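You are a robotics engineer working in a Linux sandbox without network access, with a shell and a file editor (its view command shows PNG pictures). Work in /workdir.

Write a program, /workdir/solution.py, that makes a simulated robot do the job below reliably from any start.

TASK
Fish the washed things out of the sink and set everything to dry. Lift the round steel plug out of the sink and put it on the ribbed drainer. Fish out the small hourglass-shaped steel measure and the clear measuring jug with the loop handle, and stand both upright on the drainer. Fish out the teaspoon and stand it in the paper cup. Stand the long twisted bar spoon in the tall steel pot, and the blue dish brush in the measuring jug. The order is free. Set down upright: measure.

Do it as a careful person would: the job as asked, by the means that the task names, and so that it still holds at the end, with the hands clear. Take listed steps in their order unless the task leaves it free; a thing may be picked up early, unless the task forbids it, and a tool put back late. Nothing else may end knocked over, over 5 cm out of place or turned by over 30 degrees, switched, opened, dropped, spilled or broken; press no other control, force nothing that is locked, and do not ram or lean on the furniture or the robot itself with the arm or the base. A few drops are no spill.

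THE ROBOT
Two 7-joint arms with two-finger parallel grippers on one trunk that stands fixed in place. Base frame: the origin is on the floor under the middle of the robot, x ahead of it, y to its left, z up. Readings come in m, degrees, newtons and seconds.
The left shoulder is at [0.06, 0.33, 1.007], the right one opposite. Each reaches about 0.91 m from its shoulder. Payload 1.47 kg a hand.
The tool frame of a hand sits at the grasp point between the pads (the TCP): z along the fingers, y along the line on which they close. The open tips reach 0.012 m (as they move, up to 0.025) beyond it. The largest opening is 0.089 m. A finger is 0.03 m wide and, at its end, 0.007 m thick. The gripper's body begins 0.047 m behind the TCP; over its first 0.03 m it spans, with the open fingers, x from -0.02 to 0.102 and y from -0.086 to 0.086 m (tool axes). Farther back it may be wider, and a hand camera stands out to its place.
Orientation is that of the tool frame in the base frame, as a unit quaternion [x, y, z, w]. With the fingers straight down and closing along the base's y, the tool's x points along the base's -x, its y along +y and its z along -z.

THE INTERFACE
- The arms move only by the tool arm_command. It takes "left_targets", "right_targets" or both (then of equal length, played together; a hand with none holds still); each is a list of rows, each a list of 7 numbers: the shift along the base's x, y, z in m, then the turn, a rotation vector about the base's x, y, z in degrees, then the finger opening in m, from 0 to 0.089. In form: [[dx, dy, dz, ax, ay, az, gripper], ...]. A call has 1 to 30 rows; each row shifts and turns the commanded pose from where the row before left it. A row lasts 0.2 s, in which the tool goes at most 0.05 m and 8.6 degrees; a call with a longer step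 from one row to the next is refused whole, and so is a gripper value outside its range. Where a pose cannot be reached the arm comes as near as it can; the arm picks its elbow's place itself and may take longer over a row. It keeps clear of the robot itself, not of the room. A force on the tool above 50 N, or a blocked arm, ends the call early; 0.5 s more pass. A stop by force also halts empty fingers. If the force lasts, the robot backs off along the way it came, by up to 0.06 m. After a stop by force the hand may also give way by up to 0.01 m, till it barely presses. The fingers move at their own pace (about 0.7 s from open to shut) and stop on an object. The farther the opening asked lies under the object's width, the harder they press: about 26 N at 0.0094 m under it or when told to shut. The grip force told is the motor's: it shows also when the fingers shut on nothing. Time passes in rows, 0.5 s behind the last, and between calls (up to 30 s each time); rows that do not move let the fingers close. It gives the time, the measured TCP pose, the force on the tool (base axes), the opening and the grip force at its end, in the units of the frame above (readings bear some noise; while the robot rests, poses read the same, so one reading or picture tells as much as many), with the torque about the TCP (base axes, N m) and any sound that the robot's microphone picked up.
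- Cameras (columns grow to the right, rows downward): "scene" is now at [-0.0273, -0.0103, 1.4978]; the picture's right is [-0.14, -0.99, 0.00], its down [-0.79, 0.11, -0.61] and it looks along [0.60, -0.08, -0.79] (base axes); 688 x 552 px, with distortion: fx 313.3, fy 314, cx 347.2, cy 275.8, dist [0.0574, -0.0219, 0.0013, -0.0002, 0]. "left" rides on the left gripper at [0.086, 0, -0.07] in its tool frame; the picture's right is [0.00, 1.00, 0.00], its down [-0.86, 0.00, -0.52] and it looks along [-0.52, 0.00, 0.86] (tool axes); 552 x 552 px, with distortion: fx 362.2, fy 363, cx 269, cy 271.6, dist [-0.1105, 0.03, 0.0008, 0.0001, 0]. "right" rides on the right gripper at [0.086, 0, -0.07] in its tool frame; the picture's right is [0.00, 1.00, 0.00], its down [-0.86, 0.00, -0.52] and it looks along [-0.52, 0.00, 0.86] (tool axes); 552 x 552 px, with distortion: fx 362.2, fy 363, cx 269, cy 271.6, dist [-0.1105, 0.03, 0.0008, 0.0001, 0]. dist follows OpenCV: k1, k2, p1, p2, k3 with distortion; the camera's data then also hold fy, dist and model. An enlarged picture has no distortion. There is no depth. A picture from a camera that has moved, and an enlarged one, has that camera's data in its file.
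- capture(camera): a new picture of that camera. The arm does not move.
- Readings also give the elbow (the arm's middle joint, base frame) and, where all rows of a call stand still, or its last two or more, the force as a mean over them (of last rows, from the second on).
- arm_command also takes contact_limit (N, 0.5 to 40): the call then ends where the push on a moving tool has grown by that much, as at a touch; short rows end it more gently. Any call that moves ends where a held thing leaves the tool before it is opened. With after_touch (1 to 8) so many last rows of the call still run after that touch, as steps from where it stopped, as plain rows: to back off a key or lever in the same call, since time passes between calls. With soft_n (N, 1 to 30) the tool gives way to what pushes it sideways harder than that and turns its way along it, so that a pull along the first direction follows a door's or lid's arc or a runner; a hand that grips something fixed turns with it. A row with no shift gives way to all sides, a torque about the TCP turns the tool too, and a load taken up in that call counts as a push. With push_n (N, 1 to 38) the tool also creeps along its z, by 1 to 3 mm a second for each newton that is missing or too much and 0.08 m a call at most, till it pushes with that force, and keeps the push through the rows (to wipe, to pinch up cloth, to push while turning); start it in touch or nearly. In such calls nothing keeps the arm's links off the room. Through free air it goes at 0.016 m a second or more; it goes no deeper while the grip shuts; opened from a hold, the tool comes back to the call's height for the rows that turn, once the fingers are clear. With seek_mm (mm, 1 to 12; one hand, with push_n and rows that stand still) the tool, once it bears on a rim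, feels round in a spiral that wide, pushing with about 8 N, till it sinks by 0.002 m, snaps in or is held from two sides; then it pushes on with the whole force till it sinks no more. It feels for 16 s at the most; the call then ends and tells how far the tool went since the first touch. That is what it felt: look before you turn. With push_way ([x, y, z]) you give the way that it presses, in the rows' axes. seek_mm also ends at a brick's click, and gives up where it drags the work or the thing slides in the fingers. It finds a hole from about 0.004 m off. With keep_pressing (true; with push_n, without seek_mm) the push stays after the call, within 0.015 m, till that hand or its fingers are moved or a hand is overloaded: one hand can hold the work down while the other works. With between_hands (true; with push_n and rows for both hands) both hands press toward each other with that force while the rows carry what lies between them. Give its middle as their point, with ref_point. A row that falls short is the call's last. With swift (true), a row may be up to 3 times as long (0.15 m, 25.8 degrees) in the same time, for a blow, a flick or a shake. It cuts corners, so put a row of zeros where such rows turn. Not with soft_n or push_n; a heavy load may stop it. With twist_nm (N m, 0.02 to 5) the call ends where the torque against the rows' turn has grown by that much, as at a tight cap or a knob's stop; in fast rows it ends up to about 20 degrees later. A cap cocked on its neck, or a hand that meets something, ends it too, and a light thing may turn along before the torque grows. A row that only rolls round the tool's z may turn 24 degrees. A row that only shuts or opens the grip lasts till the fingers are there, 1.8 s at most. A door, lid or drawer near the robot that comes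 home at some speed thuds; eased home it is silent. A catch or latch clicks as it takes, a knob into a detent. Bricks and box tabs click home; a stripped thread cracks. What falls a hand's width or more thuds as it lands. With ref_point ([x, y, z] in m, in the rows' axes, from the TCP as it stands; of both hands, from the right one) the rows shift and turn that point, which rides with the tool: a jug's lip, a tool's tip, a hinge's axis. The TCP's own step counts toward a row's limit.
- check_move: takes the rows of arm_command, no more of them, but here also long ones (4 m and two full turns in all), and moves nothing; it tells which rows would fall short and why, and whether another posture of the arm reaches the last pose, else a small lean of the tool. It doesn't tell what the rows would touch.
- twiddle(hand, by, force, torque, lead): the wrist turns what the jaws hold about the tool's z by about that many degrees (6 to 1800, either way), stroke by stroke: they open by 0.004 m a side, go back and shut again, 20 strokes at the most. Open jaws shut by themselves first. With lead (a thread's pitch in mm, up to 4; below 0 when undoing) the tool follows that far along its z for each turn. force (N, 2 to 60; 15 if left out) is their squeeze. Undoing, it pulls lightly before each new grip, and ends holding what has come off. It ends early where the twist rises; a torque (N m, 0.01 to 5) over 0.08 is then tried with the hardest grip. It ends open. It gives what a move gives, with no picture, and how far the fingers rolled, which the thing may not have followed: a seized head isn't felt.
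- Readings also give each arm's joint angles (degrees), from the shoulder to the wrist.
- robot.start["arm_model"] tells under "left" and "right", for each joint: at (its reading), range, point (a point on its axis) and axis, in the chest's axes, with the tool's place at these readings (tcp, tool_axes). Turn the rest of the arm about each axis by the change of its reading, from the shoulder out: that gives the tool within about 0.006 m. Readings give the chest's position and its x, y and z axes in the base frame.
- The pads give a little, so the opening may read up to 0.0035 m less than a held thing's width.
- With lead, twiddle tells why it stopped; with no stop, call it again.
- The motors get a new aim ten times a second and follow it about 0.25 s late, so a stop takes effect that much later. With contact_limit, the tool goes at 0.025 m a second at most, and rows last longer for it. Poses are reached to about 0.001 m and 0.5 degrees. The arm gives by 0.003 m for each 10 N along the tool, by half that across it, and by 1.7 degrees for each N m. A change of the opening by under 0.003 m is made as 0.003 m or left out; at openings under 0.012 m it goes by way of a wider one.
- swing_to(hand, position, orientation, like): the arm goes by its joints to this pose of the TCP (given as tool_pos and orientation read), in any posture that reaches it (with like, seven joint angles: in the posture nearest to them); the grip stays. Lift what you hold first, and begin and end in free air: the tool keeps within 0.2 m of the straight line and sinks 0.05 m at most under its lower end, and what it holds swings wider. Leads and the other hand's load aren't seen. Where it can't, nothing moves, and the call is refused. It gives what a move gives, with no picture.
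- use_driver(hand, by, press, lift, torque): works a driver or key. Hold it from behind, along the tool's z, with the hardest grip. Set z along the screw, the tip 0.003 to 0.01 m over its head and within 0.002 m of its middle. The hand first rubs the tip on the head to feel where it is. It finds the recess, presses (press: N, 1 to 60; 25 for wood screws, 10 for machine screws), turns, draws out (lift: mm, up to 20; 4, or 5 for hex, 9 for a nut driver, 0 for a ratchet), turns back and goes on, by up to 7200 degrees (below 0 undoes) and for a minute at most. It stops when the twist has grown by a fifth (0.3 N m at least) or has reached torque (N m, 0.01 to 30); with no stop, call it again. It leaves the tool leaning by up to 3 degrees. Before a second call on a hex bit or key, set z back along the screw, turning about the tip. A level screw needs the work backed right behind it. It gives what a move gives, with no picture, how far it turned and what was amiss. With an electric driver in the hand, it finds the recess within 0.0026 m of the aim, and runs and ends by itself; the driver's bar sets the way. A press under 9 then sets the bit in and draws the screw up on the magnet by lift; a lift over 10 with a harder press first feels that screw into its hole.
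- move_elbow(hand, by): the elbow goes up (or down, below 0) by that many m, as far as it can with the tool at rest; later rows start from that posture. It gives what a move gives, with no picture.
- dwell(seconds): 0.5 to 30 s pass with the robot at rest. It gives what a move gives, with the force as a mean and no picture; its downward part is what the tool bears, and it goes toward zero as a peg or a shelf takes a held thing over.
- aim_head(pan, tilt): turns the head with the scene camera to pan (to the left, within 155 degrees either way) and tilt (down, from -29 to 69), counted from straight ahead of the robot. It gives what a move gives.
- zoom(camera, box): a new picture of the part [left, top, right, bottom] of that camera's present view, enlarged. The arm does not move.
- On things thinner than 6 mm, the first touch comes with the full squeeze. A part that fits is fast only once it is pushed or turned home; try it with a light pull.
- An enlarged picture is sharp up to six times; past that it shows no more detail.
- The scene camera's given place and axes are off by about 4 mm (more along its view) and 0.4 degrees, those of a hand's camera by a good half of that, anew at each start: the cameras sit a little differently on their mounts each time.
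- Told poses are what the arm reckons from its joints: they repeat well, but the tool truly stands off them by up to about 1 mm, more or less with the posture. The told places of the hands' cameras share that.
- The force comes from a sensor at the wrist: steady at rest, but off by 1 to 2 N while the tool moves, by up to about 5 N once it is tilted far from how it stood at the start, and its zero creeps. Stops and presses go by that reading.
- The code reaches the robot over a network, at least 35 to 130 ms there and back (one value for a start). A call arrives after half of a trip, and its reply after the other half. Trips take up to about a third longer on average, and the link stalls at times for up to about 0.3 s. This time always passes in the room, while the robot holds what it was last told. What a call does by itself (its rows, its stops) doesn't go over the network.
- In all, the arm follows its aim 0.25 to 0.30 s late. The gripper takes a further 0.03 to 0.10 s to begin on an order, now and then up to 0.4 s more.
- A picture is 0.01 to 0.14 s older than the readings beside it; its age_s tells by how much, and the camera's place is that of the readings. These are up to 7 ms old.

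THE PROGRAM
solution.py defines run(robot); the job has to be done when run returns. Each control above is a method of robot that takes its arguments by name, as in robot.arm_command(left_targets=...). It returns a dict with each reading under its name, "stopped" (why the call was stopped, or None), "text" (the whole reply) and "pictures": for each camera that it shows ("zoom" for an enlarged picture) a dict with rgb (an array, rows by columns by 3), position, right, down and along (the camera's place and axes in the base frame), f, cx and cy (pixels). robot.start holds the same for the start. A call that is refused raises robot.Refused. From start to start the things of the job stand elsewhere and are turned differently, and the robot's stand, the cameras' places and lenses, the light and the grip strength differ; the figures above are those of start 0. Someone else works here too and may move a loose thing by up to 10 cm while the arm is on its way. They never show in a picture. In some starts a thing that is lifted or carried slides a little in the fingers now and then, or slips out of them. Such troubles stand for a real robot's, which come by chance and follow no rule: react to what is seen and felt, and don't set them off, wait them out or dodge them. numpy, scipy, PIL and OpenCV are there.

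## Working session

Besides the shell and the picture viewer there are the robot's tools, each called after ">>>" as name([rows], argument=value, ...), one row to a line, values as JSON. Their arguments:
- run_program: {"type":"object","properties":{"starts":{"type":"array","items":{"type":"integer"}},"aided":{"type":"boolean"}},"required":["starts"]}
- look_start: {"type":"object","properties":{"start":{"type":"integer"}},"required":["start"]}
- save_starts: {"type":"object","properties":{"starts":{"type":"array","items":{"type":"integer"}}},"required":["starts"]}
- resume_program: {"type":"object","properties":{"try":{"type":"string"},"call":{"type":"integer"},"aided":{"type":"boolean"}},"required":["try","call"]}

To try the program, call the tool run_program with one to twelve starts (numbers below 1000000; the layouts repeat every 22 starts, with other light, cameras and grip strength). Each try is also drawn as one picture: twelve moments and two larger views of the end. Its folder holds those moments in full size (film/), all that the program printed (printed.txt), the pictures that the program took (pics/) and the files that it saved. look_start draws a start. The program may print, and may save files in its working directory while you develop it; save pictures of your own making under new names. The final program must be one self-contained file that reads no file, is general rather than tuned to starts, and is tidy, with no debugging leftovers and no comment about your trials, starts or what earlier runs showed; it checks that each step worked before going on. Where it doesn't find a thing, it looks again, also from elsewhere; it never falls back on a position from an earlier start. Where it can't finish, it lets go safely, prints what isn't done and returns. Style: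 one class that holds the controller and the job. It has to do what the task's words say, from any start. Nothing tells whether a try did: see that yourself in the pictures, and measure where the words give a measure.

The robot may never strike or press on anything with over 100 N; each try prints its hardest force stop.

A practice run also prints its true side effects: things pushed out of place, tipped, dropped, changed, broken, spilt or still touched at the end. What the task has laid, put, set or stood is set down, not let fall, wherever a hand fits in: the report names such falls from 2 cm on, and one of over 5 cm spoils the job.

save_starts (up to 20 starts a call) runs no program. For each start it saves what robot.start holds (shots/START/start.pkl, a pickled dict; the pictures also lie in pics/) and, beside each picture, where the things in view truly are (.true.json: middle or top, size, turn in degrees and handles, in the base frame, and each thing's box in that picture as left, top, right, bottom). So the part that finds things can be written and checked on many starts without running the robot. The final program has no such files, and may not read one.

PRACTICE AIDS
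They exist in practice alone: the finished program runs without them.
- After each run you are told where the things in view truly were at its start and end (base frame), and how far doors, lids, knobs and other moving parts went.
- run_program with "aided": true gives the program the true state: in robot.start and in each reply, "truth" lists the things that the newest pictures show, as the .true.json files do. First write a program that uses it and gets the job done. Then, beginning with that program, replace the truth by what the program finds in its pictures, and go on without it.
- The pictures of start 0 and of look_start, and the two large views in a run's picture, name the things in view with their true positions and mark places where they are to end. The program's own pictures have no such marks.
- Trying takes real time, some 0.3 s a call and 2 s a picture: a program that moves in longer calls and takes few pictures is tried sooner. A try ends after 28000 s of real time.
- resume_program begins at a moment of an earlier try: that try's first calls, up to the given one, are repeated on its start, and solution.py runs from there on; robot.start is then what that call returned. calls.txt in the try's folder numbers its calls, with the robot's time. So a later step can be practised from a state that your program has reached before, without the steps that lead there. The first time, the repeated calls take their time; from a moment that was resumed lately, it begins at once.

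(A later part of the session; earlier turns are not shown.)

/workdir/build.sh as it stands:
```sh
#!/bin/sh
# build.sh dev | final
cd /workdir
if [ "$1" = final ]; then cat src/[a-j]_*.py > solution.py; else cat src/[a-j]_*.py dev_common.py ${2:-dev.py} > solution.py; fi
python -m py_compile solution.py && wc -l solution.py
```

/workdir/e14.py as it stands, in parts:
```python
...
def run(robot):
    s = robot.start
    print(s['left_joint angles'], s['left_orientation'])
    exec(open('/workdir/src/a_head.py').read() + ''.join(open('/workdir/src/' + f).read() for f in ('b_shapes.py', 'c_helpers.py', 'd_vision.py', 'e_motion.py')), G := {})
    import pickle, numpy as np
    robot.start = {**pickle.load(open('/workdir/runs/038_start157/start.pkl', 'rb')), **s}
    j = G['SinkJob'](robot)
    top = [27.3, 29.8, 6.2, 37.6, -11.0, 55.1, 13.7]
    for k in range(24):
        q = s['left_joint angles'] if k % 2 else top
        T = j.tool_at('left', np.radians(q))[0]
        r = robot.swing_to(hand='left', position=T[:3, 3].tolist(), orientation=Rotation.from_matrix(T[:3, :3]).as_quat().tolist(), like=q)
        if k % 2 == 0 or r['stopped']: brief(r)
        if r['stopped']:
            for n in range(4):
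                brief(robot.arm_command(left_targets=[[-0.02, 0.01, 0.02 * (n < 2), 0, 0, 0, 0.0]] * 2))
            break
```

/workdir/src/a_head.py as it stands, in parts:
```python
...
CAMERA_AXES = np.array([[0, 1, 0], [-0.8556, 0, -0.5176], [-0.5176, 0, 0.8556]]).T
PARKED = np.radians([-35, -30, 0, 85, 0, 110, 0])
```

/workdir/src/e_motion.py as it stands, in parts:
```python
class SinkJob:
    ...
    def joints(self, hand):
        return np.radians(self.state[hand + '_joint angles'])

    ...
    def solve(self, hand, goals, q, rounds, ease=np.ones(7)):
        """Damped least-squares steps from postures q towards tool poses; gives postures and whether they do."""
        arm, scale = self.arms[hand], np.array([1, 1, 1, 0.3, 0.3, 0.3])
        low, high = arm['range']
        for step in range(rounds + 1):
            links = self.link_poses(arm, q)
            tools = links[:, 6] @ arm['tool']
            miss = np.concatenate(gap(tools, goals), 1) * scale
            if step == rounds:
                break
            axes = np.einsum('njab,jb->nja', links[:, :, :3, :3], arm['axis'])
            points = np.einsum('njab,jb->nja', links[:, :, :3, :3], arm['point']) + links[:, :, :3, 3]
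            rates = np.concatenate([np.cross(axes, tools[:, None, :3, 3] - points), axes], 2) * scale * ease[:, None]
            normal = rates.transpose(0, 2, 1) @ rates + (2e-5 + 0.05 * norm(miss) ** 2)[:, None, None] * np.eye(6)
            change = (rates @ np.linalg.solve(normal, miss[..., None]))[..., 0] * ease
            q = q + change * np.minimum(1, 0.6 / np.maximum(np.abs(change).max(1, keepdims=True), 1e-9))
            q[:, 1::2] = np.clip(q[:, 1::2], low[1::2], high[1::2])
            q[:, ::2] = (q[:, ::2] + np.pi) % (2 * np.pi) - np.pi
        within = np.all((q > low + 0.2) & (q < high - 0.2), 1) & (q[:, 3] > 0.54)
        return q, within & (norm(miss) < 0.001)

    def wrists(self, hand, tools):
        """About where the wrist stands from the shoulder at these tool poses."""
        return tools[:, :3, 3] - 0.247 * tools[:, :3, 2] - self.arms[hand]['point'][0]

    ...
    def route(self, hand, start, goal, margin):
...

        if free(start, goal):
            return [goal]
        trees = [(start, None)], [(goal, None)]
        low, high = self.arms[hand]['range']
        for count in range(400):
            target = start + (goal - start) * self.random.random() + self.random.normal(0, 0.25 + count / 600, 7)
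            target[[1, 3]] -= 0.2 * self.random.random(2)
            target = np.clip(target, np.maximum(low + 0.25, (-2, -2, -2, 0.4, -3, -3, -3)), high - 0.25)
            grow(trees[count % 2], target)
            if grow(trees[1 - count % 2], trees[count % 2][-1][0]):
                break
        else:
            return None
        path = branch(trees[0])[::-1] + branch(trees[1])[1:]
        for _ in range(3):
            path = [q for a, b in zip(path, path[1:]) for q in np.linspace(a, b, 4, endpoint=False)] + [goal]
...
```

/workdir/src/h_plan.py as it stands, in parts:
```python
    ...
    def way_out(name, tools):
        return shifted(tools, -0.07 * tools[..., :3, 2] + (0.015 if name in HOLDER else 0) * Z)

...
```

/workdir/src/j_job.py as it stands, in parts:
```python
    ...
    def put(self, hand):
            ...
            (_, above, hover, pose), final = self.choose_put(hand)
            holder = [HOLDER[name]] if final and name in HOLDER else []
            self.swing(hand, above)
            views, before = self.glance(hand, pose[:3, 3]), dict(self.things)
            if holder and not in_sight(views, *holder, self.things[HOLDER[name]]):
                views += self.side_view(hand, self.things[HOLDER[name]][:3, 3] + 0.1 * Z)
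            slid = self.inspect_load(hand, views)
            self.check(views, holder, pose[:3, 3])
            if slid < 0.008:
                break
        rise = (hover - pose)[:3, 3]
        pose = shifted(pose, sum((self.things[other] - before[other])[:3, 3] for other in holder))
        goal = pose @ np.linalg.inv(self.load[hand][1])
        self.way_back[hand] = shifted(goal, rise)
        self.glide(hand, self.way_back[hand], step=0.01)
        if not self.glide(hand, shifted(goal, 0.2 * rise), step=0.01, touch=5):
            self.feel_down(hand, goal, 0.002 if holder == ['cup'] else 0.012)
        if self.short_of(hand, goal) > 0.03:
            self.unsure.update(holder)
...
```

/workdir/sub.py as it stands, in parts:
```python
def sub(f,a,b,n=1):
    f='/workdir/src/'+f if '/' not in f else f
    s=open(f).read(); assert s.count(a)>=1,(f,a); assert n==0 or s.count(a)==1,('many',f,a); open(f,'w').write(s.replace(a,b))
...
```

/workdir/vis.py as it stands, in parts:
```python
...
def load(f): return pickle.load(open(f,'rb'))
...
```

```bash
cd /workdir && cat off_plan.py dev.py dev_common.py sub.py
```

```text
import sys,json,pickle,time,glob,os
os.environ['OMP_NUM_THREADS']='1'; os.environ['OPENBLAS_NUM_THREADS']='1'
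exec(''.join(open(f).read() for f in sorted(glob.glob('src/[a-j]_*.py')))+open('dev_common.py').read())
np.set_printoptions(precision=3,suppress=True,linewidth=160)
class Fake:
    class Refused(Exception): pass
    def __init__(s,st): s.start=st
def truth(s):
    T={}
    for k in (s,s+22):
        for c in ('scene','left','right'):
            try: truth_poses(json.load(open(f'shots/{k}/pics/000_{c}.true.json'))['things'],T)
            except FileNotFoundError: pass
    for f in glob.glob(f'runs/01[0-4]_start{s}/index.pkl'):
        T={**[d for d in pickle.load(open(f,'rb')) if d['tag'].startswith('survey')][-1]['T'],**T}
    if 'sink' not in T: T['sink']=frame(np.eye(3),{8:(0.631,0.32,0),14:(0.631,0.32,0)}[s])
    return T
def setup(s):
    j=SinkJob(Fake(pickle.load(open(f'shots/{s}/start.pkl','rb')))); T=truth(s)
    j.sink=T['sink']; j.things={n:T[n] for n in SHAPES if n in T}; j.unsure=set()
    for h in HANDS: j.state[h+'_joint angles']=np.degrees(PARKED)
    return j
def whole(j):
    out=[]
    for k in range(12):
        names=[n for n in ORDER if n in j.things and not j.settled(n) and (n not in HOLDER or j.settled(HOLDER[n]))]
        if not names: break
        t=time.time(); m=j.next_move(names); n=m.name
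        if not np.isfinite(m.cost): out.append(f'FAIL {names}'); break
        if m.aim=='drag':
            out.append(f'{n[:4]}:{m.hand[0]} DRAG {m.cost:.1f} {m.shift[:2]}'); j.things[n]=shifted(j.things[n],m.shift); j.laid_aside[n]+=1; continue
        j.move=m; j.load[m.hand]=(n,np.linalg.inv(m.grip))
        try: p,fin=j.choose_put(m.hand)
        except RuntimeError: out.append(f'{n} NOPUT'); continue
        finally: j.load[m.hand]=None
        if fin!=(m.aim=='end'): out.append('SWITCHED')
        W=j.things[n]@m.grip; tilt=np.degrees(np.arccos(np.clip(-W[2,2],-1,1))); tilt2=np.degrees(np.arccos(np.clip(-(p[3]@m.grip)[2,2],-1,1)))
        out.append(f"{n[:4]}:{m.hand[0]}{'' if m.aim=='end' else '*B' if p[3][2,3]<0.8 else '*D'} {m.cost:.1f}/{p[0]:.1f} t{tilt:.0f}>{tilt2:.0f} {time.time()-t:.0f}s")
        j.things[n]=p[3]
        if m.aim!='end': j.laid_aside[n]+=1
    return ' | '.join(out)
if __name__=='__main__':
    for s in map(int,sys.argv[1:]): print(s,whole(setup(s)),flush=True)
import traceback,sys
CEN={'jug':[0.015,0,0.0725],'measure':[0,0,0.044],'plug':[0,0,0.0135],'teaspoon':[0,0,0.007],'bar spoon':[0,0,0.0035],'brush':[0,0,0.0195],'cup':[0,0,0.056],'pot':[0,0,0.065]}
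_follow=follow
def follow(views,name,believed,spread,random,pivot=None,wary=True):
    p,s=_follow(views,name,believed,spread,random,pivot,wary)
    DEV.log(f'      follow {name} {"held" if pivot is not None else ""} n{len(views)} s {s:.2f} shift {displacement(name,p,believed)*1000:.1f} err {DEV.err(name,p)} was {DEV.err(name,believed)}'); return p,s
class Dev(SinkJob):
    def setup(self):
        global DEV; DEV=self
        self.T={}; self.last={}; self.when={}; self.n=0; self.index=[]; self.t0=time.time(); self.busy=None; self.phase=''; self.f=open('log.txt','w'); self.seq=[]; self.hardest=None
        pickle.dump(self.robot.start,open('start.pkl','wb')); self.note(self.robot.start)
    def log(self,*a): print(f"{self.state['time_s']:6.1f}",*a,file=self.f,flush=True)
    def say(self,*a): self.log(*a); print(f"{self.state['time_s']:.0f}s",*a)
    def err(self,n,P):
        t=self.last.get(n)
        if not t: return '-'
        return f"{np.round((carry(P,np.array([CEN[n]]))[0]-t['centre'])*1000).astype(int)}{'' if self.when[n]>=self.n-2 else '(old)'} tilt {np.degrees(np.arccos(np.clip(P[2,2],-1,1))):.0f}/{t['tilt']:.0f}"
    def note(self,r):
        N=truth_poses(r.get('truth'),{}); self.T.update(N)
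        for k,t in N.items():
            if k.startswith('raw '):
                n=k[4:]; o=self.last.get(n); self.last[n]=t; self.when[n]=self.n
                if o and n not in (self.busy,self.held()) and (norm(np.subtract(o['centre'],t['centre']))>0.006 or abs(o['tilt']-t['tilt'])>12):
                    self.say('!! MOVED',n,'in',self.phase,o['centre'],o['yaw'],o['tilt'],'->',t['centre'],t['yaw'],t['tilt'])
        return N
    def watch(self,r):
        for l in r['text'].splitlines():
            if any(w in l for w in ('leant','out of reach','touched','brushed','struck','hit ','blocked')) and 'stopped' not in l: self.say('!! TEXT',self.phase,l[:140],[np.round(self.state[h+'_joint angles']).astype(int).tolist() for h in HANDS if h in l])
            if 'hardest' in l and l!=self.hardest: self.hardest=l; self.say('!! TEXT',self.phase,l)
    def swing_leg(self,hand,goal):
        r=super().swing_leg(hand,goal); self.watch(self.state); return r
    def glide(self,hand,goal,*a,**k):
        try: return super().glide(hand,goal,*a,**k)
        finally:
            c=self.clearance(hand,self.joints(hand)[None],load=self.load[hand],near=self.busy or True)[0]
            P,R=self.robot_balls(hand,self.joints(hand)); n=len(ARM_BALLS); P,R=P[0,SHOULDER:n],R[SHOULDER:n]
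            arm=min([(self.room_distance(P[4:])-R[4:]).min()]+[(cone_distance(carry(np.linalg.inv(p),P),SHAPES[m])-R).min() for m,p in self.things.items() if m!=self.held()])
            self.log(f'    glide clear {c*1000:.0f} arm {arm*1000:.0f} q4 {np.degrees(self.joints(hand)[3]):.0f}')
            if arm<0.002: self.say('!! close arm',self.phase,round(arm*1000))
    def call(self,control,**a):
        r=super().call(control,**a); self.watch(r)
        if control=='zoom':
            N=self.note(r); p=r['pictures']['zoom']; cv2.imwrite(f'd{self.n:03d}.png',p['rgb'][...,::-1])
            self.index.append(dict(n=self.n,tag=self.phase,cam=a['camera'],zoom=True,pic={k:v for k,v in p.items() if k!='rgb'},state={k:v for k,v in self.state.items() if k not in('pictures','text','truth','arm_model')},T=dict(self.T),seen=[k[4:] for k in N if k.startswith('raw ')],things=dict(self.things),load=dict(self.load),opening=dict(self.opening),unsure=set(self.unsure),sink=self.sink,head=self.head,mounts=dict(self.mounts)))
            self.log(f'    pic {self.n} {a["camera"]}'); self.n+=1; pickle.dump(self.index,open('index.pkl','wb'))
        elif r.get('stopped') or r.get('sound'): self.log('    stop',control,r.get('stopped'),r.get('sound'),[r[h+'_ft_force'] for h in HANDS])
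        return r
    def locate(self,views,least):
        u=set(self.unsure); super().locate(views,least)
        for n in u: self.log('   locate',n,'MISSING' if n in self.unsure else self.err(n,self.things[n]),'settled' if self.settled(n) else '', self.last.get(n) if n in self.unsure else '')
        if not self.unsure and not self.held(): self.busy=None
    def sightings(self,name,views):
        f=super().sightings(name,views); self.log('      sight',name,views[0].level,len(views),'%.2f'%max([s for s,_ in f]+[0])); return f
    def standing(self,name,views):
        s,p=super().standing(name,views); self.log(f'      standing {name} n{len(views)} s {s:.2f} err {self.err(name,p)}'); return s,p
    def search(self): self.phase='search'; self.log('== search',self.unsure); self.seq.append('S'); super().search()
    def next_move(self,names):
        t=time.time(); m=super().next_move(names); self.log('== plan',m.name,m.aim,m.hand,round(m.cost,1),'%.0fs'%(time.time()-t),'real',round(time.time()-self.t0)); self.seq.append(f'{m.name[:3]}:{m.aim[0]}{(m.hand or "-")[0]}'); return m
    def reach(self,move,opening):
        self.phase='reach '+move.name; self.busy=None; g=super().reach(move,opening); self.busy=move.name
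        self.log('   reached',np.round((self.tool(move.hand)-self.things[move.name]@move.grip)[:3,3]*1000,1),'tool tilt %.0f'%np.degrees(np.arccos(-self.tool(move.hand)[2,2]))); return g
    def holds(self,hand,name): self.log('   width',name,self.width(hand),self.state[hand+'_grasp_force']); return super().holds(hand,name)
    def put(self,hand): self.phase='put '+self.held(); self.log('== put',self.held()); super().put(hand); self.busy=None
    def short_of(self,hand,goal):
        d=super().short_of(hand,goal)
        if sys._getframe(1).f_code.co_name!='glide' or d>0.003: self.log('   short',np.round((self.tool(hand)-goal)[:3,3]*1000,1),'w',self.width(hand))
        return d
    def swing(self,hand,goal):
        t=self.state['time_s']; super().swing(hand,goal); self.log(f"    swing {hand} {self.state['time_s']-t:.1f}s to",self.tool(hand)[:3,3].round(3))
    def inspect_load(self,hand,views):
        s=super().inspect_load(hand,views)
        if s>0.008: self.say('!! slid',self.held(),round(s*1000),self.err(self.held(),self.tool(hand)@self.load[hand][1]))
        return s
    def attempt(self,action,*a):
        try: return action(*a)
        except (LookupError,ValueError): self.say('!! BUG',traceback.format_exc()[-500:]); return None
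        except RuntimeError as e:
            self.say('!! setback',self.phase,':',str(e)[:150]); self.log('   tools',[self.tool(h)[:3,3].round(3) for h in HANDS],[self.width(h) for h in HANDS],self.state.get('sound')); return None
def run(robot):
    np.set_printoptions(precision=3,suppress=True,linewidth=200)
    j=Dev(robot); j.setup()
    try: j.run()
    except Exception: j.say(traceback.format_exc()[-900:])
    j.say(' '.join(j.seq),'real',round(time.time()-j.t0))

import pickle, time
NAMES={'plug':'plug','spirit measure':'measure','measuring jug':'jug','paper cup':'cup','steel pot':'pot','teaspoon':'teaspoon','bar spoon':'bar spoon','dish brush':'brush'}
def truth_poses(truth,out):
    for t in truth or []:
        if t['name']=='steel sink drainer': out['sink']=frame(np.eye(3),[t['top'][0],t['top'][1],0])
        if t['name']=='paper cup' and 'top' in t and 'cup' not in out: out['cup']=frame(np.eye(3),[*t['top'][:2],DRAINER])
        if t['name']=='spoon pot' and 'pot' not in out: out['pot']=frame(np.eye(3),[*t['top'][:2],DRAINER])
        if t['name'] in NAMES and 'centre' in t:
            n=NAMES[t['name']]; R=about(Z,np.array(t['yaw'])); p=np.array([*t['centre'][:2],t['foot_top_z'][0]])
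            if n=='jug': p=p-0.015*R[:,0]
            if n=='brush' and abs(p[2]-DRAINER)<0.005: p[2]=DRAINER
            out[n]=frame(R,p); out['raw '+n]=t
    return out
def resumed(robot,s):
    st=pickle.load(open(f'/workdir/shots/{s}/start.pkl','rb'))
    robot.start={**st,**robot.start}
    np.set_printoptions(precision=4,suppress=True,linewidth=160)
    j=SinkJob(robot)
    for h in HANDS: j.opening[h]=min(OPEN,round(j.width(h),3))
    return j
def sub(f,a,b,n=1):
    f='/workdir/src/'+f if '/' not in f else f
    s=open(f).read(); assert s.count(a)>=1,(f,a); assert n==0 or s.count(a)==1,('many',f,a); open(f,'w').write(s.replace(a,b))
def between(f,a,b,new):
    f='/workdir/src/'+f if '/' not in f else f
    s=open(f).read(); i=s.index(a); j=s.index(b,i) if b else len(s); open(f,'w').write(s[:i]+new+s[j:])
A,B,C,V,E,F,G,H,J='a_head.py b_shapes.py c_helpers.py d_vision.py e_motion.py f_look.py g_see.py h_plan.py j_job.py'.split()
```

```bash
cd /workdir && for s in 153 154; do echo == $s; grep -n -B14 -A8 "fell short\|out of reach" runs/038_start$s/log.txt | cut -c1-220 | head -90; done
```

```text
== 153
181- 215.8     pic 42 scene
182- 215.8       follow plug  n2 s 1.01 shift 0.5 err [ 0 -1  0] tilt 0/0 was [ 0 -1  0] tilt 0/0
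183- 218.2     glide clear 3 arm 110 q4 121
184- 218.2    reached [-0.3 -0.3 -0.4] tool tilt 15
185- 219.6    width plug 0.02 27.5
186- 220.9     glide clear 58 arm 103 q4 122
187- 222.3     glide clear 76 arm 95 q4 124
188- 222.3 == put plug
189- 231.3     swing right 9.0s to [0.556 0.225 0.998]
190- 231.3     pic 43 right
191- 231.3     pic 44 scene
192- 231.3    width plug 0.02 27.8
193- 231.3       follow plug held n2 s 0.68 shift 2.4 err [ 0 -2 -2] tilt 6/0 was [ 0 -1 -1] tilt 0/0
194- 231.3       follow measure  n2 s 0.86 shift 7.6 err [-5 -5  0] tilt 0/0 was [1 0 0] tilt 0/0
195: 233.1 !! TEXT put plug right hand out of reach, approached as far as the arm can: row 2 (row 2: the arm is stretched; short by 0.002 m and 3.0 degrees) [[46, 58, 3, 28, 0, 80, -12]]
196- 233.1    short [-2.9 -2.   2. ] w 0.02
197- 233.1     glide clear 34 arm 64 q4 28
198: 234.7 !! TEXT put plug right hand out of reach, approached as far as the arm can: row 3 (row 3: the arm is stretched; short by 0.008 m and 1.0 degrees) [[47, 59, 2, 28, 0, 80, -12]]
199- 234.7    short [-3.6 -2.8 32.7] w 0.02
200- 234.7     glide clear 26 arm 53 q4 28
201: 234.7 !! setback put plug : the right arm fell short
202- 234.7    tools [array([0.283, 0.486, 1.328]), array([0.555, 0.224, 0.98 ])] [0.0396, 0.02] None
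203- 236.2    width plug 0.02 27.9
204: 237.1 !! TEXT put plug right hand out of reach, approached as far as the arm can: row 1 (row 1: the arm is stretched; short by 0.007 m and 2.0 degrees) [[47, 61, 2, 25, 1, 82, -13]]
205- 237.1    short [ -3.6  -3.4 -14.4] w 0.02
206- 237.1     glide clear 26 arm 50 q4 25
207: 237.1 !! setback put plug : the right arm fell short
208- 237.1    tools [array([0.283, 0.486, 1.328]), array([0.555, 0.223, 0.981])] [0.0396, 0.02] None
209- 237.1 == put plug
210- 250.9     swing right 13.8s to [ 0.426 -0.222  0.718]
211- 250.9     pic 45 right
212- 250.9     pic 46 scene
213- 250.9    width plug 0.02 28.2
214- 250.9       follow plug held n2 s 0.57 shift 6.0 err [-2  1  4] tilt 0/6 was [-1 -1 -1] tilt 0/6
215- 251.9     glide clear 63 arm 63 q4 144
== 154
151- 170.9     glide clear 61 arm 111 q4 101
152- 170.9 == put plug
153- 181.1     swing right 10.2s to [0.659 0.098 0.997]
154- 181.1     pic 37 right
155- 181.1     pic 38 scene
156- 181.1    width plug 0.0208 28.3
157- 181.1       follow plug held n2 s 0.58 shift 4.3 err [ 0 -1 -3] tilt 6/0 was [1 0 0] tilt 0/0
158- 183.6    short [-2.5 -1.1 -1.9] w 0.0208
159- 183.6     glide clear 37 arm 112 q4 14
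160- 186.2     glide clear 33 arm 79 q4 32
161- 187.2     glide clear 34 arm 76 q4 30
162- 189.3     stop arm_command stopped in row 8 (right hand): the force on the tool changed by as much as was asked; the commanded pose now lies on the row's line, as far along as the tool got None [[0.3, 0.4, 0.1], [-0
163- 189.3     glide clear 28 arm 72 q4 33
164- 189.3    short [-0.1  0.2 -0.3] w 0.0208
165: 192.7 !! TEXT put plug right hand out of reach, approached as far as the arm can: row 6 (row 6: the arm is stretched; short by 0.009 m and 0.0 degrees) [[36, 63, 1, 20, -2, 88, 6]]
166- 192.7    short [  1.7   0.8 -26.9] w 0.0364
167- 192.7     glide clear 25 arm 104 q4 20
168: 192.7 !! setback put plug : the right arm fell short
169- 192.7    tools [array([0.283, 0.487, 1.328]), array([0.654, 0.096, 0.98 ])] [0.0888, 0.0364] None
170: 195.7 !! TEXT put plug right hand out of reach, approached as far as the arm can: row 2 (row 2: the arm is stretched; short by 0.01 m and 0.0 degrees) [[36, 58, 1, 29, -2, 84, 6]]
171- 195.7    short [  0.1  -0.2 -18.7] w 0.0364
172- 195.7     glide clear 23 arm 108 q4 29
173: 195.7 !! setback put plug : the right arm fell short
174- 195.7    tools [array([0.283, 0.487, 1.328]), array([0.653, 0.095, 0.988])] [0.0888, 0.0364] None
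175- 195.7 == plan brush end left 1.3 1s real 377
176- 200.3     swing right 4.6s to [ 0.284 -0.486  1.328]
177- 206.7     swing left 5.0s to [0.75  0.292 1.013]
178- 206.7 !! MOVED plug in reach brush [0.654, 0.095, 0.97] 117.0 0 -> [0.654, 0.096, 0.908] 117.0 0
179- 206.7     pic 39 left
180- 206.7     pic 40 scene
181- 206.7       follow plug  n2 s 0.40 shift 2.2 err [-2 -1  0] tilt 0/0 was [ 0 -1  0] tilt 0/0
```

```bash
cd /workdir && for s in 149 150 151 152 153 154 155 156 157 158 159 164; do echo -n "$s: "; grep -o "q4 [0-9]*" runs/038_start$s/log.txt | awk '{print $2}' | sort -n | head -8 | tr '\n' ' '; echo; done
```

```text
149: 38 50 50 53 53 57 61 62 
150: 53 56 59 60 62 66 67 72 
151: 40 51 53 53 54 54 55 56 
152: 39 46 48 52 57 59 60 60 
153: 25 28 28 45 50 51 54 55 
154: 14 20 29 30 32 33 43 49 
155: 49 52 53 53 54 54 56 56 
156: 51 56 56 57 57 57 58 60 
157: 16 39 42 43 45 46 50 50 
158: 34 44 45 47 48 50 50 53 
159: 44 46 46 47 50 59 66 70 
164: 53 54 59 64 65 65 65 67 
```

```bash
cd /workdir && cp -r src old/src_v3 && python - <<'EOF'
from sub import *
sub(E,"(q[:, 3] > 0.54)","(q[:, 3] > LEAST_BEND)")
sub(E,"(-2, -2, -2, 0.4, -3, -3, -3)","(-2, -2, -2, LEAST_BEND, -3, -3, -3)")
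sub(A,"PARKED = np.radians([-35, -30, 0, 85, 0, 110, 0])\n","PARKED = np.radians([-35, -30, 0, 85, 0, 110, 0])\nLEAST_BEND = np.radians(39)  # The elbow is straight at a reading of 23 degrees.\n") if "PARKED = np.radians" in open('src/a_head.py').read() else print('not in A')
sub(E,"""    def wrists(self, hand, tools):""","""    def reaches(self, hand, goals):
        \"\"\"Whether the arm gets to all the tool poses from its present posture.\"\"\"
        return self.solve(hand, goals, np.tile(self.joints(hand), (len(goals), 1)), 8)[1].all()

    def wrists(self, hand, tools):""")
sub(J,"""            if slid < 0.008:
                break
""","""            tools = np.array([hover, pose]) @ np.linalg.inv(self.load[hand][1])
            if slid < 0.008 and self.reaches(hand, np.r_[tools, self.way_out(name, tools[1:])]):
                break
""")
EOF
grep -n "LEAST_BEND" src/*.py
(python off_plan.py 0 1 2 3 4 5 6 7 8 9 10 > /tmp/op_a.txt 2>&1 &  python off_plan.py 11 12 13 14 15 16 17 18 19 20 21 > /tmp/op_b.txt 2>&1; wait); cat /tmp/op_a.txt /tmp/op_b.txt
```

```text
src/a_head.py:60:LEAST_BEND = np.radians(39)  # The elbow is straight at a reading of 23 degrees.
src/e_motion.py:93:        within = np.all((q > low + 0.2) & (q < high - 0.2), 1) & (q[:, 3] > LEAST_BEND)
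src/e_motion.py:252:            target = np.clip(target, np.maximum(low + 0.25, (-2, -2, -2, LEAST_BEND, -3, -3, -3)), high - 0.25)
0 jug:r 2.1/2.0 t4>4 2s | meas:r 0.9/0.1 t30>30 1s | plug:r 3.8/3.4 t15>15 0s | brus:l 3.4/2.7 t18>107 1s | bar :r 1.5/0.0 t52>26 1s | teas:r*B 5.7/2.3 t4>4 14s | teas:r 2.2/2.1 t30>38 1s
1 jug:l 3.3/3.2 t4>4 1s | meas:l 1.3/0.5 t30>30 1s | brus:r 1.3/0.1 t52>60 1s | plug:l 3.0/0.1 t30>30 1s | bar :l 0.0/0.0 t30>37 0s | teas:r DRAG 9.1 [-0.078 -0.078] | teas:r 2.6/2.5 t30>42 0s
2 jug:l 2.2/1.3 t20>20 3s | meas:l 0.2/0.0 t15>15 2s | plug:l 2.3/1.9 t15>15 1s | teas:r 3.2/2.5 t30>42 1s | brus:l 0.4/0.1 t4>70 1s | bar :r 0.1/0.1 t30>46 1s
3 jug:r 4.3/3.6 t20>20 1s | meas:l 3.1/0.9 t30>30 1s | brus:l 0.2/0.1 t30>36 1s | plug:l 4.2/0.3 t30>30 1s | bar :l 0.4/0.0 t30>46 0s | teas:r*B 10.1/2.6 t31>31 6s | teas:l 2.5/2.1 t30>38 1s
4 jug:r 3.3/3.2 t4>4 1s | plug:l 3.9/0.5 t30>30 1s | brus:l 0.7/0.1 t4>70 2s | bar :l 1.4/0.1 t4>71 1s | meas:r 2.9/0.5 t30>30 1s | teas:r 5.6/4.6 t15>51 0s
5 meas:r 1.0/0.8 t15>15 2s | bar :l 0.2/0.0 t15>52 1s | plug:r 1.2/1.2 t0>0 1s | jug:r*B 5.9/3.0 t4>4 8s | jug:l 2.6/2.4 t4>4 2s | brus:l 0.3/0.1 t30>36 1s | teas:r*B 5.7/2.3 t4>4 16s | teas:r 2.2/2.2 t30>38 1s
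6 jug:l 3.1/3.0 t4>4 2s | meas:l 1.8/0.3 t30>30 1s | plug:l 3.4/3.4 t0>0 1s | brus:l 0.2/0.1 t30>36 2s | bar :r 0.9/0.0 t42>52 1s | teas:r*B 5.7/2.3 t4>4 14s | teas:l 2.3/2.2 t30>38 1s
7 plug:l 0.5/0.3 t0>0 2s | teas:r 2.2/2.2 t30>38 2s | bar :r 1.0/0.0 t42>35 1s | jug:r*B 5.1/2.0 t4>4 9s | jug:l 2.1/1.9 t4>4 1s | brus:l 0.2/0.1 t30>36 1s | meas:l 5.1/0.0 t30>30 1s
8 jug:l 2.6/0.4 t35>35 1s | meas:l 1.0/0.8 t15>15 2s | brus:l 0.5/0.1 t4>70 2s | plug:r 1.7/1.3 t15>15 1s | bar :l 0.1/0.0 t30>46 1s | teas:l*B 6.4/6.1 t15>15 12s | teas:r 6.0/5.1 t15>57 1s
9 jug:r 1.8/1.2 t20>20 1s | meas:r 4.0/0.4 t30>30 1s | plug:r 2.2/2.2 t0>0 1s | teas:r 3.9/2.2 t30>38 1s | brus:l 0.4/0.1 t30>36 2s | bar :r 0.1/0.0 t30>37 1s
10 jug:l 2.0/1.4 t20>20 3s | plug:l 4.9/1.3 t30>30 1s | brus:l 0.8/0.4 t4>108 1s | bar :l 0.1/0.1 t15>52 1s | meas:r 2.5/0.1 t42>42 1s | teas:r*B 6.1/2.5 t4>4 9s | teas:l 2.5/2.2 t30>38 1s
11 meas:l 1.4/0.8 t15>15 1s | plug:l 5.0/1.0 t30>30 1s | bar :r 2.3/0.0 t52>44 1s | jug:r*B 5.8/2.5 t4>4 9s | jug:l 2.4/2.1 t4>4 2s | brus:l 0.1/0.1 t30>36 2s | teas:r*B 5.8/2.2 t4>4 15s | teas:r 2.2/2.2 t30>38 1s
12 meas:r 0.8/0.6 t15>15 1s | plug:l 0.9/0.0 t15>15 1s | teas:r 2.2/2.2 t30>38 2s | bar :r 0.3/0.3 t30>63 1s | jug:r 3.8/3.2 t20>20 1s | brus:l 2.5/1.1 t18>107 1s
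13 jug:r 4.2/3.6 t20>20 1s | meas:l 0.2/0.1 t0>0 1s | plug:r 3.6/3.6 t0>0 1s | brus:l 1.7/1.0 t4>105 1s | bar :l 0.0/0.0 t30>37 0s | teas:r*B 7.7/2.5 t30>30 15s | teas:r 2.2/2.2 t30>38 1s
14 jug:l 1.5/0.5 t20>20 1s | meas:l 2.6/0.7 t42>42 2s | plug:r 4.4/4.4 t0>0 1s | brus:l 0.9/0.9 t15>63 1s | bar :l 0.8/0.0 t15>52 1s | teas:r*B 8.6/2.8 t18>18 16s | teas:r 2.7/2.7 t30>42 1s
15 jug:r 3.2/2.5 t20>20 1s | meas:r 3.9/3.7 t15>15 1s | teas:r 4.7/3.8 t15>51 1s | brus:l 0.5/0.4 t30>41 1s | bar :l 0.6/0.0 t42>35 0s | plug:r*B 7.6/4.6 t0>0 6s | plug:r 2.5/0.9 t30>30 1s
16 meas:r 1.5/1.3 t15>15 2s | bar :l 0.5/0.0 t30>37 1s | plug:r 3.7/3.3 t15>15 1s | jug:r*B 6.1/3.6 t4>4 8s | jug:l 2.6/2.4 t4>4 1s | brus:l 0.4/0.4 t15>51 1s | teas:r*B 9.8/6.1 t15>15 11s | teas:r 6.0/5.1 t15>57 0s
17 jug:r 3.6/2.9 t20>20 1s | meas:r 2.1/1.2 t30>30 1s | plug:r 3.9/3.9 t0>0 1s | brus:l 0.4/0.1 t4>70 1s | bar :l 0.4/0.0 t30>37 0s | teas:r DRAG 9.3 [0.11 0.  ] | teas:r 6.9/3.8 t15>51 1s
18 meas:l 0.3/0.1 t15>15 2s | plug:r 2.8/2.8 t0>0 1s | bar :l 1.6/0.0 t30>37 1s | jug:r 2.8/2.7 t4>4 1s | brus:l 0.4/0.1 t4>70 2s | teas:r DRAG 10.3 [ 0.055 -0.095] | teas:r 6.2/4.5 t15>51 0s
19 jug:r 1.4/1.3 t4>4 1s | meas:l 1.5/0.6 t15>15 1s | brus:l 2.0/0.1 t11>70 1s | plug:l 3.5/0.4 t30>30 1s | bar :l 1.1/0.4 t18>91 1s | teas:r*B 6.1/2.5 t4>4 12s | teas:l 2.4/2.2 t30>38 1s
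20 jug:r 2.8/2.2 t20>20 1s | meas:l 2.8/0.1 t30>30 1s | plug:r 2.7/2.7 t0>0 1s | brus:l 1.0/0.8 t15>63 1s | bar :l 0.2/0.0 t15>52 1s | teas:r*B 6.2/2.7 t4>4 15s | teas:r 2.6/2.6 t30>42 1s
21 jug:r 3.1/3.0 t4>4 1s | meas:l 0.4/0.3 t15>15 1s | teas:r 3.8/3.0 t30>49 1s | brus:l 0.6/0.1 t4>70 1s | bar :r 1.8/0.0 t52>44 1s | plug:r 2.2/1.9 t15>15 0s
```

```bash
cd /workdir && sed -e "s|        if fin!=(m.aim=='end'): out.append('SWITCHED')|        j.state[m.hand+'_joint angles']=np.degrees(p[1]); tl=np.array([p[2],p[3]])@m.grip; out.append('R' if j.reaches(m.hand,np.r_[tl,j.way_out(n,tl[1:])]) else 'NOREACH '+n); j.state[m.hand+'_joint angles']=np.degrees(PARKED)|" off_plan.py > off_plan2.py && (python off_plan2.py 0 1 2 3 4 5 6 7 8 9 10 > /tmp/op_a.txt 2>&1 &  python off_plan2.py 11 12 13 14 15 16 17 18 19 20 21 > /tmp/op_b.txt 2>&1; wait); cat /tmp/op_a.txt /tmp/op_b.txt | tr '|' '\n' | grep -o " R $\|NOREACH.*\|Error.*" | sort | uniq -c; ./build.sh final; awk 'length>120' solution.py | wc -l
```

```text
    149  R 
1695 solution.py
0
```

```bash
cd /workdir && cat src/d_*.py
```

```text
def strand(points, radii, count, thick=1.0, glitter=False):
    """Samples along a line: place, direction, offset, flare, thickness, and whether glitter is due instead of an edge.

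    With radii the line is the axis of a body, round or flattened, and the samples lie on both sides of its outline.
    """
    table = np.column_stack([np.array(points, float), np.broadcast_to(radii, len(points))])
    run = np.concatenate([[0], np.cumsum(norm(np.diff(table[:, :3], axis=0)))])
    knots = np.column_stack([np.interp(np.linspace(0, run[-1], 2 * count + 1), run, column) for column in table.T])
    middle, step = knots[1::2], np.diff(knots[::2], axis=0)
    sides = [np.column_stack([middle[:, :3], unit(step[:, :3]), side * middle[:, 3], step[:, 3] / norm(step[:, :3]),
                              np.tile((thick, glitter), (count, 1))]) for side in ((1, -1) if np.any(radii) else (1,))]
    return np.vstack(sides)


def hoop(middle, radius, count, straight=(0, 0), spout=0.0, glitter=False):
    """Samples round a level ellipse, which may have a spout, or straight sides that make it a rounded box."""
    angle = np.radians(np.arange(1, 362, 2))[:, None]
    way = np.hstack([np.cos(angle), np.sin(angle)])
    points = way * (radius + spout * np.exp(-((angle - np.pi) / 0.3) ** 2)) + np.sign(way) * straight
    return strand(np.hstack([points, 0 * angle]) + middle, 0, count, glitter=glitter)


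def upright(heights, radii, count):
    return strand([(0, 0, z) for z in heights], radii, count)


def knob(middle, radius):
    return np.vstack([strand([middle - 1e-4 * way, middle + 1e-4 * way], radius, 1) for way in (*ring(Z, 12)[:6], Z)])


def model(*parts):
    """All samples of a thing, and a table that gives the means over its parts."""
    sizes = [len(part) for part in parts]
    return np.vstack(parts), np.repeat(np.diag(1 / np.array(sizes)), sizes, 0)


BALLS = {name: cone_balls(cones) for name, cones in SHAPES.items()}
RESTS = {name: [frame(Rotation.from_euler('zxy', turns, degrees=True).as_matrix(), height * Z)
                for *turns, height in ((0, 0, 0, 0), *FALLEN.get(name, ()))] for name in SHAPES}
PROPPED = {name: [frame(axes, (BALLS[name][:, 3] - BALLS[name][:, :3] @ axes[2]).max() * Z)
                  for axes in about(Y, np.outer((6, 12, 19, 27, 36), (-1, 1)).ravel())] for name in HOLDER}
# What each thing shows in a picture, part by part.
HANDLE_PARTS = {
    'teaspoon': (np.r_[strand([(-0.066, 0, 0.0025), (-0.03, 0, 0.005)], (0.0045, 0.004), 4, 0.4),
                       hoop((-0.065, 0, 0.0025), 0.0045, 6)[2:4]],
                 strand([(-0.03, 0, 0.005), (0.005, 0, 0.012), (0.022, 0, 0.013)], (0.004, 0.002, 0.0015), 6, 0.6)),
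    'bar spoon': (hoop((-0.136, 0, 0.005), (0.0085, 0.0075), 10),
                  *np.split(strand([(-0.125, 0, 0.0035), (0.105, 0, 0.0035)], 0, 30, glitter=True), 3)),
    'brush': (hoop((-0.1175, 0, 0.008), 0.01, 12)[3:9],
              strand([(-0.11, 0, 0.008), (-0.06, 0, 0.012), (-0.015, 0, 0.02)], (0.011, 0.0115, 0.01), 8, 0.6),
              strand([(-0.015, 0, 0.02), (0.03, 0, 0.033), (0.075, 0, 0.035)], (0.01, 0.006, 0.0085), 8, 0.7)),
}
MODELS = {
    'sink': model(np.vstack([strand([(x, -0.195, 0.892), (x, 0.205, 0.892)], 0, 6) for x in RIBS + 0.004]),
                  hoop((-0.001, -0.0005, 0.895), 0.0295, 60, (0.2275, 0.203)),
                  hoop((-0.028, -0.52, 0.8995), 0.052, 60, (0.188, 0.205)),
                  np.r_[hoop((-0.023, -0.521, 0.6195), 0.038, 60, (0.186, 0.204)), hoop((*DRAIN, 0.616), 0.046, 20)]),
    'plug': model(np.r_[hoop((0, 0, 0.005), 0.0335, 24), hoop((0, 0, 0.0085), 0.027, 18)],
                  knob((0, 0, 0.0195), 0.0095)),
    'measure': model(np.r_[hoop((0, 0, 0.0885), 0.0212, 24), hoop((0, 0, 0.001), 0.019, 10),
                           upright((0, 0.036, 0.0885), (0.019, 0.009, 0.0212), 7)]),
    'jug': model(hoop((0, 0, 0.146), 0.0595, 36, spout=0.0115),
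                 np.r_[hoop((0, 0, 0.002), 0.0495, 20), upright((0, 0.146), (0.0495, 0.0595), 6)],
                 strand([(0.06, 0, 0.135), (0.091, 0, 0.131), (0.096, 0, 0.12), (0.0935, 0, 0.04)], 0.0105, 12, 0.42)),
    'cup': model(np.r_[hoop((0, 0, 0.113), 0.045, 32), upright((0, 0.105), (0.03, 0.0425), 6),
                       hoop((0, 0, 0.002), 0.03, 8)]),
    'pot': model(np.r_[hoop((0, 0, 0.1305), 0.041, 32), upright((0, 0.13), 0.0405, 6), hoop((0, 0, 0), 0.04, 8)]),
    'teaspoon': model(*np.split(hoop((0.047, 0, 0.0105), (0.0225, 0.014), 18), 3), *HANDLE_PARTS['teaspoon']),
    'bar spoon': model(hoop((0.124, 0, 0.0075), (0.019, 0.0125), 18), *HANDLE_PARTS['bar spoon']),
    'brush': model(hoop((0.0965, 0, 0.034), 0.0195, 14), *HANDLE_PARTS['brush']),
    'fallen plug': model(*np.split(hoop((0, 0, 0.002), 0.0338, 30), 3), hoop((0, 0, 0.0095), 0.0045, 8)),
    'fallen measure': model(hoop((0, 0, 0.0885), 0.0212, 20)[:10], hoop((0, 0, 0.0005), 0.0185, 20)[:10],
                            upright((0, 0.036), (0.0185, 0.009), 4), upright((0.036, 0.0885), (0.009, 0.0212), 6)),
    'fallen brush': model(hoop((0.1, 0, 0.008), 0.013, 8, glitter=True), *HANDLE_PARTS['brush']),
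    **{name + ' handle': model(*parts) for name, parts in HANDLE_PARTS.items()},
}
SPAN = {name: norm(edges[:, :3]).max() for name, (edges, _) in MODELS.items()}
# The support that a thing in plain sight usually gets.
USUAL = {'sink': 0.4, 'plug': 0.42, 'measure': 0.55, 'jug': 0.33, 'cup': 0.5, 'pot': 0.5, 'teaspoon': 0.5,
         'bar spoon': 0.42, 'brush': 0.47, 'fallen plug': 0.45, 'fallen measure': 0.4, 'fallen brush': 0.47,
         'teaspoon handle': 0.5, 'bar spoon handle': 0.32, 'brush handle': 0.47}


def looks(name, pose):
    """The model of what a thing at a pose shows from above."""
    return 'fallen ' + name if pose[2, 2] < 0.5 and 'fallen ' + name in MODELS else name


def blur(picture, sigma):
    return cv2.GaussianBlur(picture, (0, 0), sigma)


def edge_field(rgb, seen):
    """Edges of a picture as doubled-angle vectors, and its glitter, both hardly depending on the contrast."""
    picture = cv2.resize(rgb, seen.shape[1::-1], interpolation=cv2.INTER_AREA).astype(np.float32)
    picture = blur(255 * (picture / 255) ** 0.6, 0.5)
    gx, gy = cv2.Scharr(picture, -1, 1, 0) / 32, cv2.Scharr(picture, -1, 0, 1) / 32
    tensor = np.dstack([(gx * gx - gy * gy).mean(2), (2 * gx * gy).mean(2), (gx * gx + gy * gy).mean(2)])
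    grain, tensor = np.median(blur(tensor[..., 2], 0.6)), tensor * seen ** 2
    fine, coarse = blur(tensor, 0.6), blur(tensor, 1.1)
    level = blur(tensor, 2.5)[..., 2:] + 7 * grain + 0.2
    glitter = coarse[..., 2:] - norm(coarse[..., :2])[..., None]
    return np.dstack([2 * fine[..., :2] / (level + fine[..., 2:]), 4 * glitter / (level + coarse[..., 2:])]) * seen


def spread_field(view, distance, play):
    """A view's edge field, spread by a play (m) at a distance, with a layer for what is in sight; and its scale."""
    pixel = max(distance, 0.05) / view.f
    shrink = 2 ** int(np.clip(np.log2(0.001 / pixel) + 0.5, 0, 2))
    spread = round(2 * np.log2(max(play / pixel / shrink, 0.7)))
    if shrink not in view.fields:
        seen = cv2.resize(view.seen, None, fx=1 / shrink, fy=1 / shrink, interpolation=cv2.INTER_AREA)[..., None]
        view.fields[shrink] = edge_field(view.rgb, seen), seen
    if (shrink, spread) not in view.fields:
        (edges, seen), sigma = view.fields[shrink], 2 ** (spread / 2)
        edges = (blur(edges, sigma) - 0.8 * blur(edges, 2 * sigma + 4)) * np.hypot(1, sigma / 2)
        view.fields[shrink, spread] = np.dstack([edges, seen]).astype(np.float32)
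    return view.fields[shrink, spread], shrink


def project(view, points):
    local = (points - view.pose[:3, 3]) @ view.pose[:3, :3]
    return local[..., :2] / np.maximum(local[..., 2:], 0.01) * view.f + view.centre


def covered(view, points, otherwise):
    """A mask of the hull of points in a view; all of one value if they reach behind the camera."""
    if ((points - view.pose[:3, 3]) @ view.pose[:3, 2]).min() < 0.03:
        return np.full_like(view.seen, otherwise)
    return cv2.fillConvexPoly(0 * view.seen, cv2.convexHull(np.round(project(view, points)).astype(np.int32)), 1)


def masked(view, mask):
    return SimpleNamespace(**{**vars(view), 'seen': view.seen * mask, 'fields': {}})


def past_wall(view, name, pose, margin):
    """A mask of what a view shows beside a holder or through its opening, with a margin round its wall."""
    base, top, narrow, wide = SHAPES[name][0]
    rings = [carry(pose, end + radius * ring(Z, 24)) for end, radius in
             ((base - margin * Z, narrow + margin), (top, wide + margin), (top, wide - margin))]
    return 1 - covered(view, np.vstack(rings[:2]), 0) * (1 - covered(view, rings[2], 1))


def outline(samples, poses):
    """Place and direction of each sample of a model at poses in a camera's frame, and how squarely it faces it."""
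    local, samples = poses[:, :3].transpose(1, 0, 2).astype(np.float32), samples.T.astype(np.float32)
    place, way = local[..., :3] @ samples[:3] + local[..., 3:], local[..., :3] @ samples[3:6]
    offset, flare, thick = samples[6:9]
    sight = place / np.sqrt((place * place).sum(0))
    facing = (way * sight).sum(0)
    square = np.sqrt(np.maximum(1 - facing * facing, 1e-4))
    if not offset.any():
        return place, way, square
    towards = np.clip(flare * facing / square, -1, 1)
    sideways = np.sqrt(1 - towards * towards)
    outwards = (np.cross(way, sight, axis=0) * np.sign(offset) * sideways + (sight - way * facing) * towards) / square
    flattened = np.sqrt(thick ** 2 + (1 - thick ** 2) * (outwards * local[..., 1:2]).sum(0) ** 2)
    return place + outwards * np.abs(offset) * flattened, way + outwards * flare, square * sideways


def support(view, samples, poses, play):
    """How well a view shows each sample of a model at each pose, and how well it could."""
    place, way, weight = outline(samples, np.linalg.inv(view.pose) @ poses)
    field, shrink = spread_field(view, norm(place[:, len(poses) // 2].mean(1)), play)
    spot = place[:2] / np.maximum(place[2], 0.001)
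    du, dv = way[:2] - spot * way[2]
    columns, rows = (spot * np.float32(view.f) + np.float32(view.centre + 0.5)[:, None, None]) / shrink - 0.5
    found = cv2.remap(field, columns, rows, cv2.INTER_LINEAR)
    along = (found[..., 0] * (dv * dv - du * du) - found[..., 1] * 2 * du * dv) / (du * du + dv * dv + 1e-9)
    return np.where(samples[:, 9], found[..., 2], along) * weight, found[..., 3] * weight


def agreement(parts):
    """One figure for the support of all parts, which a missing part pulls down."""
    return np.exp(np.log(np.logaddexp(30 * parts, 1) / 30).mean(-1))


def likeness(views, name, poses, play):
    """How well the views show a thing at each pose: about 1 where it is, and a third or less elsewhere."""
    (samples, parts), flat, scores = MODELS[name], poses.reshape(-1, 4, 4), []
    for batch in np.array_split(flat, 1 + len(flat) // 1500):
        found, seen = np.sum([support(view, samples, batch, play) for view in views], 0) @ parts
        scores.append(agreement((found + 0.04) / (seen + 0.4)))
    return np.concatenate(scores).reshape(poses.shape[:-2]) / USUAL[name]


def in_sight(views, name, pose):
    """Whether the views would show a fair part of a thing at a pose."""
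    return sum(support(view, MODELS[name][0], pose[None], 0.003)[1].mean() for view in views) > 0.3


def scan(views, name, attitudes, middle, half, step):
    """The likeliest poses for a thing in one of the attitudes, anywhere on a level field round a pose."""
    xs, ys = (np.arange(-h, h, step) for h in half)
    kinds = (1, 0, 0, 0, 0, 1, 0), (0.707, 0.707, 0, 0, 0, 1, 0), (1, 0, 0, 0, 0, 1, 1)
    probes = np.array([(x, 0, 0, *kind) for kind in kinds for x in xs])
    (samples, parts), pad, layers = MODELS[name], int((SPAN[name] + 0.07) / step), {}
    best, choice = np.zeros((len(ys), len(xs)), np.float32), np.zeros((len(ys), len(xs)), int)

    def layer(height):
        if height not in layers:
            found, seen = np.sum([support(view, probes, middle @ frame(place=ys[:, None] * Y + height * Z), step)
                                  for view in views], 0)
            layers[height] = [np.pad(channel, pad) for channel in np.split(found / (seen + 0.5), 3, 1)]
        return layers[height]

    outlines, directions, _ = outline(samples, shifted(attitudes, -10 * Z))
    for i, (places, ways) in enumerate(zip(outlines.transpose(1, 2, 0) + 10 * Z, unit(directions.transpose(1, 2, 0)))):
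        a, b, level = ways[:, 0], ways[:, 1], np.abs(ways[:, 2]) < 0.6
        blends = np.where(samples[:, 9:], Z, np.column_stack([a * a - b * b, 2 * a * b, 0 * a]))
        maps = np.zeros((parts.shape[1], len(ys), len(xs)), np.float32)
        for (x, y, z), blend, share in zip(places[level], blends[level], parts[level] / (parts[level].sum(0) + 1e-9)):
            column, row = pad + round(x / step), pad + round(y / step)
            for channel, factor in zip(layer(round(z / 0.008) * 0.008), np.float32(blend * share.max())):
                if factor:
                    maps[share.argmax()] += factor * channel[row:row + len(ys), column:column + len(xs)]
        scores = agreement(np.moveaxis(maps, 0, -1))
        choice[scores > best], best = i, np.maximum(scores, best)
    row, column = np.nonzero(best == cv2.dilate(best, np.ones((5, 5))))
    top = cheapest(-best[row, column], 150)
    row, column = row[top], column[top]
    return middle @ frame(place=np.column_stack([xs[column], ys[row], 0 * row])) @ attitudes[choice[row, column]]


def climb(score, rows, spread, rounds, random):
    """Moves rows of parameters uphill on a score, by random trials that draw in from the given spread."""
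    count = 8 * rows.shape[1]
    for step in range(rounds):
        trials = random.normal(0, spread * 0.25 ** (step / rounds), (len(rows), count // 2, rows.shape[1]))
        trials = rows[:, None] + np.concatenate([trials, -trials], 1)
        order = np.argsort(-score(trials), axis=1)[:, :count // 6]
        rows = np.take_along_axis(trials, order[..., None], 1).mean(1)
    return rows


def levers(name):
    """What turns a row of six lengths into a shift and a rotation vector that move a thing about that far."""
    return np.array([1, 1, 1, *[1 / SPAN[name]] * 3])


def fit(views, name, poses, freedom, random, pivot=None, count=24):
    """The likeliest of the poses and their scores, each bettered within the freedom about a pivot or its own place."""
    poses = poses[cheapest(-likeness(views, name, poses, 0.003), count)]
    pivots = frame(place=poses[:, :3, 3]) if pivot is None else np.tile(pivot, (len(poses), 1, 1))
    held, basis = np.linalg.inv(pivots) @ poses, np.diag(levers(name))[np.flatnonzero(freedom)]

    def placed(trials):
        return pivots[:, None] @ nudge(trials @ basis) @ held[:, None]

    rows = np.zeros((len(poses), len(basis)))
    for play in (0.003, 0.0012):
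        rows = climb(lambda trials: likeness(views, name, placed(trials), play),
                     rows, 0.9 * play, 1 + len(basis), random)
    poses = placed(rows[:, None])[:, 0]
    return poses, likeness(views, name, poses, 0.0012)


def displacement(name, poses, pose):
    """How far the parts of a thing at the poses lie from where they do at one pose."""
    ends = np.array([end for cone in SHAPES[name] for end in cone[:2]], float)
    return norm(carry(poses, ends) - carry(pose, ends)).max(-1)


def level_freedom(name, pose):
    """How a thing can be told to shift and turn on a level: a round one that stands has no heading."""
    return np.array([1, 1, 0, 0, 0, name not in ROUND or abs(pose[2, 2]) < 0.95])


def follow(views, name, believed, spread, random, pivot=None, wary=True):
    """Fits a thing round where it is believed to be; if wary, it leaves that place only for a clearly better one."""
    hinge = frame(place=believed[:3, 3]) if pivot is None else pivot
    starts = hinge @ nudge(random.normal(0, spread, (2000, 6)) * levers(name)) @ np.linalg.inv(hinge) @ believed
    fits = [fit(views, looks(name, believed), some, spread, random, hinge, 12) for some in (believed[None], starts)]
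    poses, scores = map(np.concatenate, zip(*fits))
    away, turned = displacement(name, poses, believed), norm(gap(believed, poses)[1])
    trust = (0.7 + 0.3 * np.exp(-(away / 0.005) ** 2)) * np.exp(-(away / 0.045) ** 2 - turned ** 2)
    best = np.argmax(scores * trust if wary else scores)
    return poses[best], scores[best]


def overlap(name, pose, other, theirs):
    """Whether two things at these poses would reach into each other."""
    relative = np.linalg.inv(theirs) @ pose
    return min(cone_distance(carry(relative, BALLS[name][:, :3]), SHAPES[other]).min(),
               cone_distance(carry(np.linalg.inv(relative), BALLS[other][:, :3]), SHAPES[name]).min()) < -0.003
```

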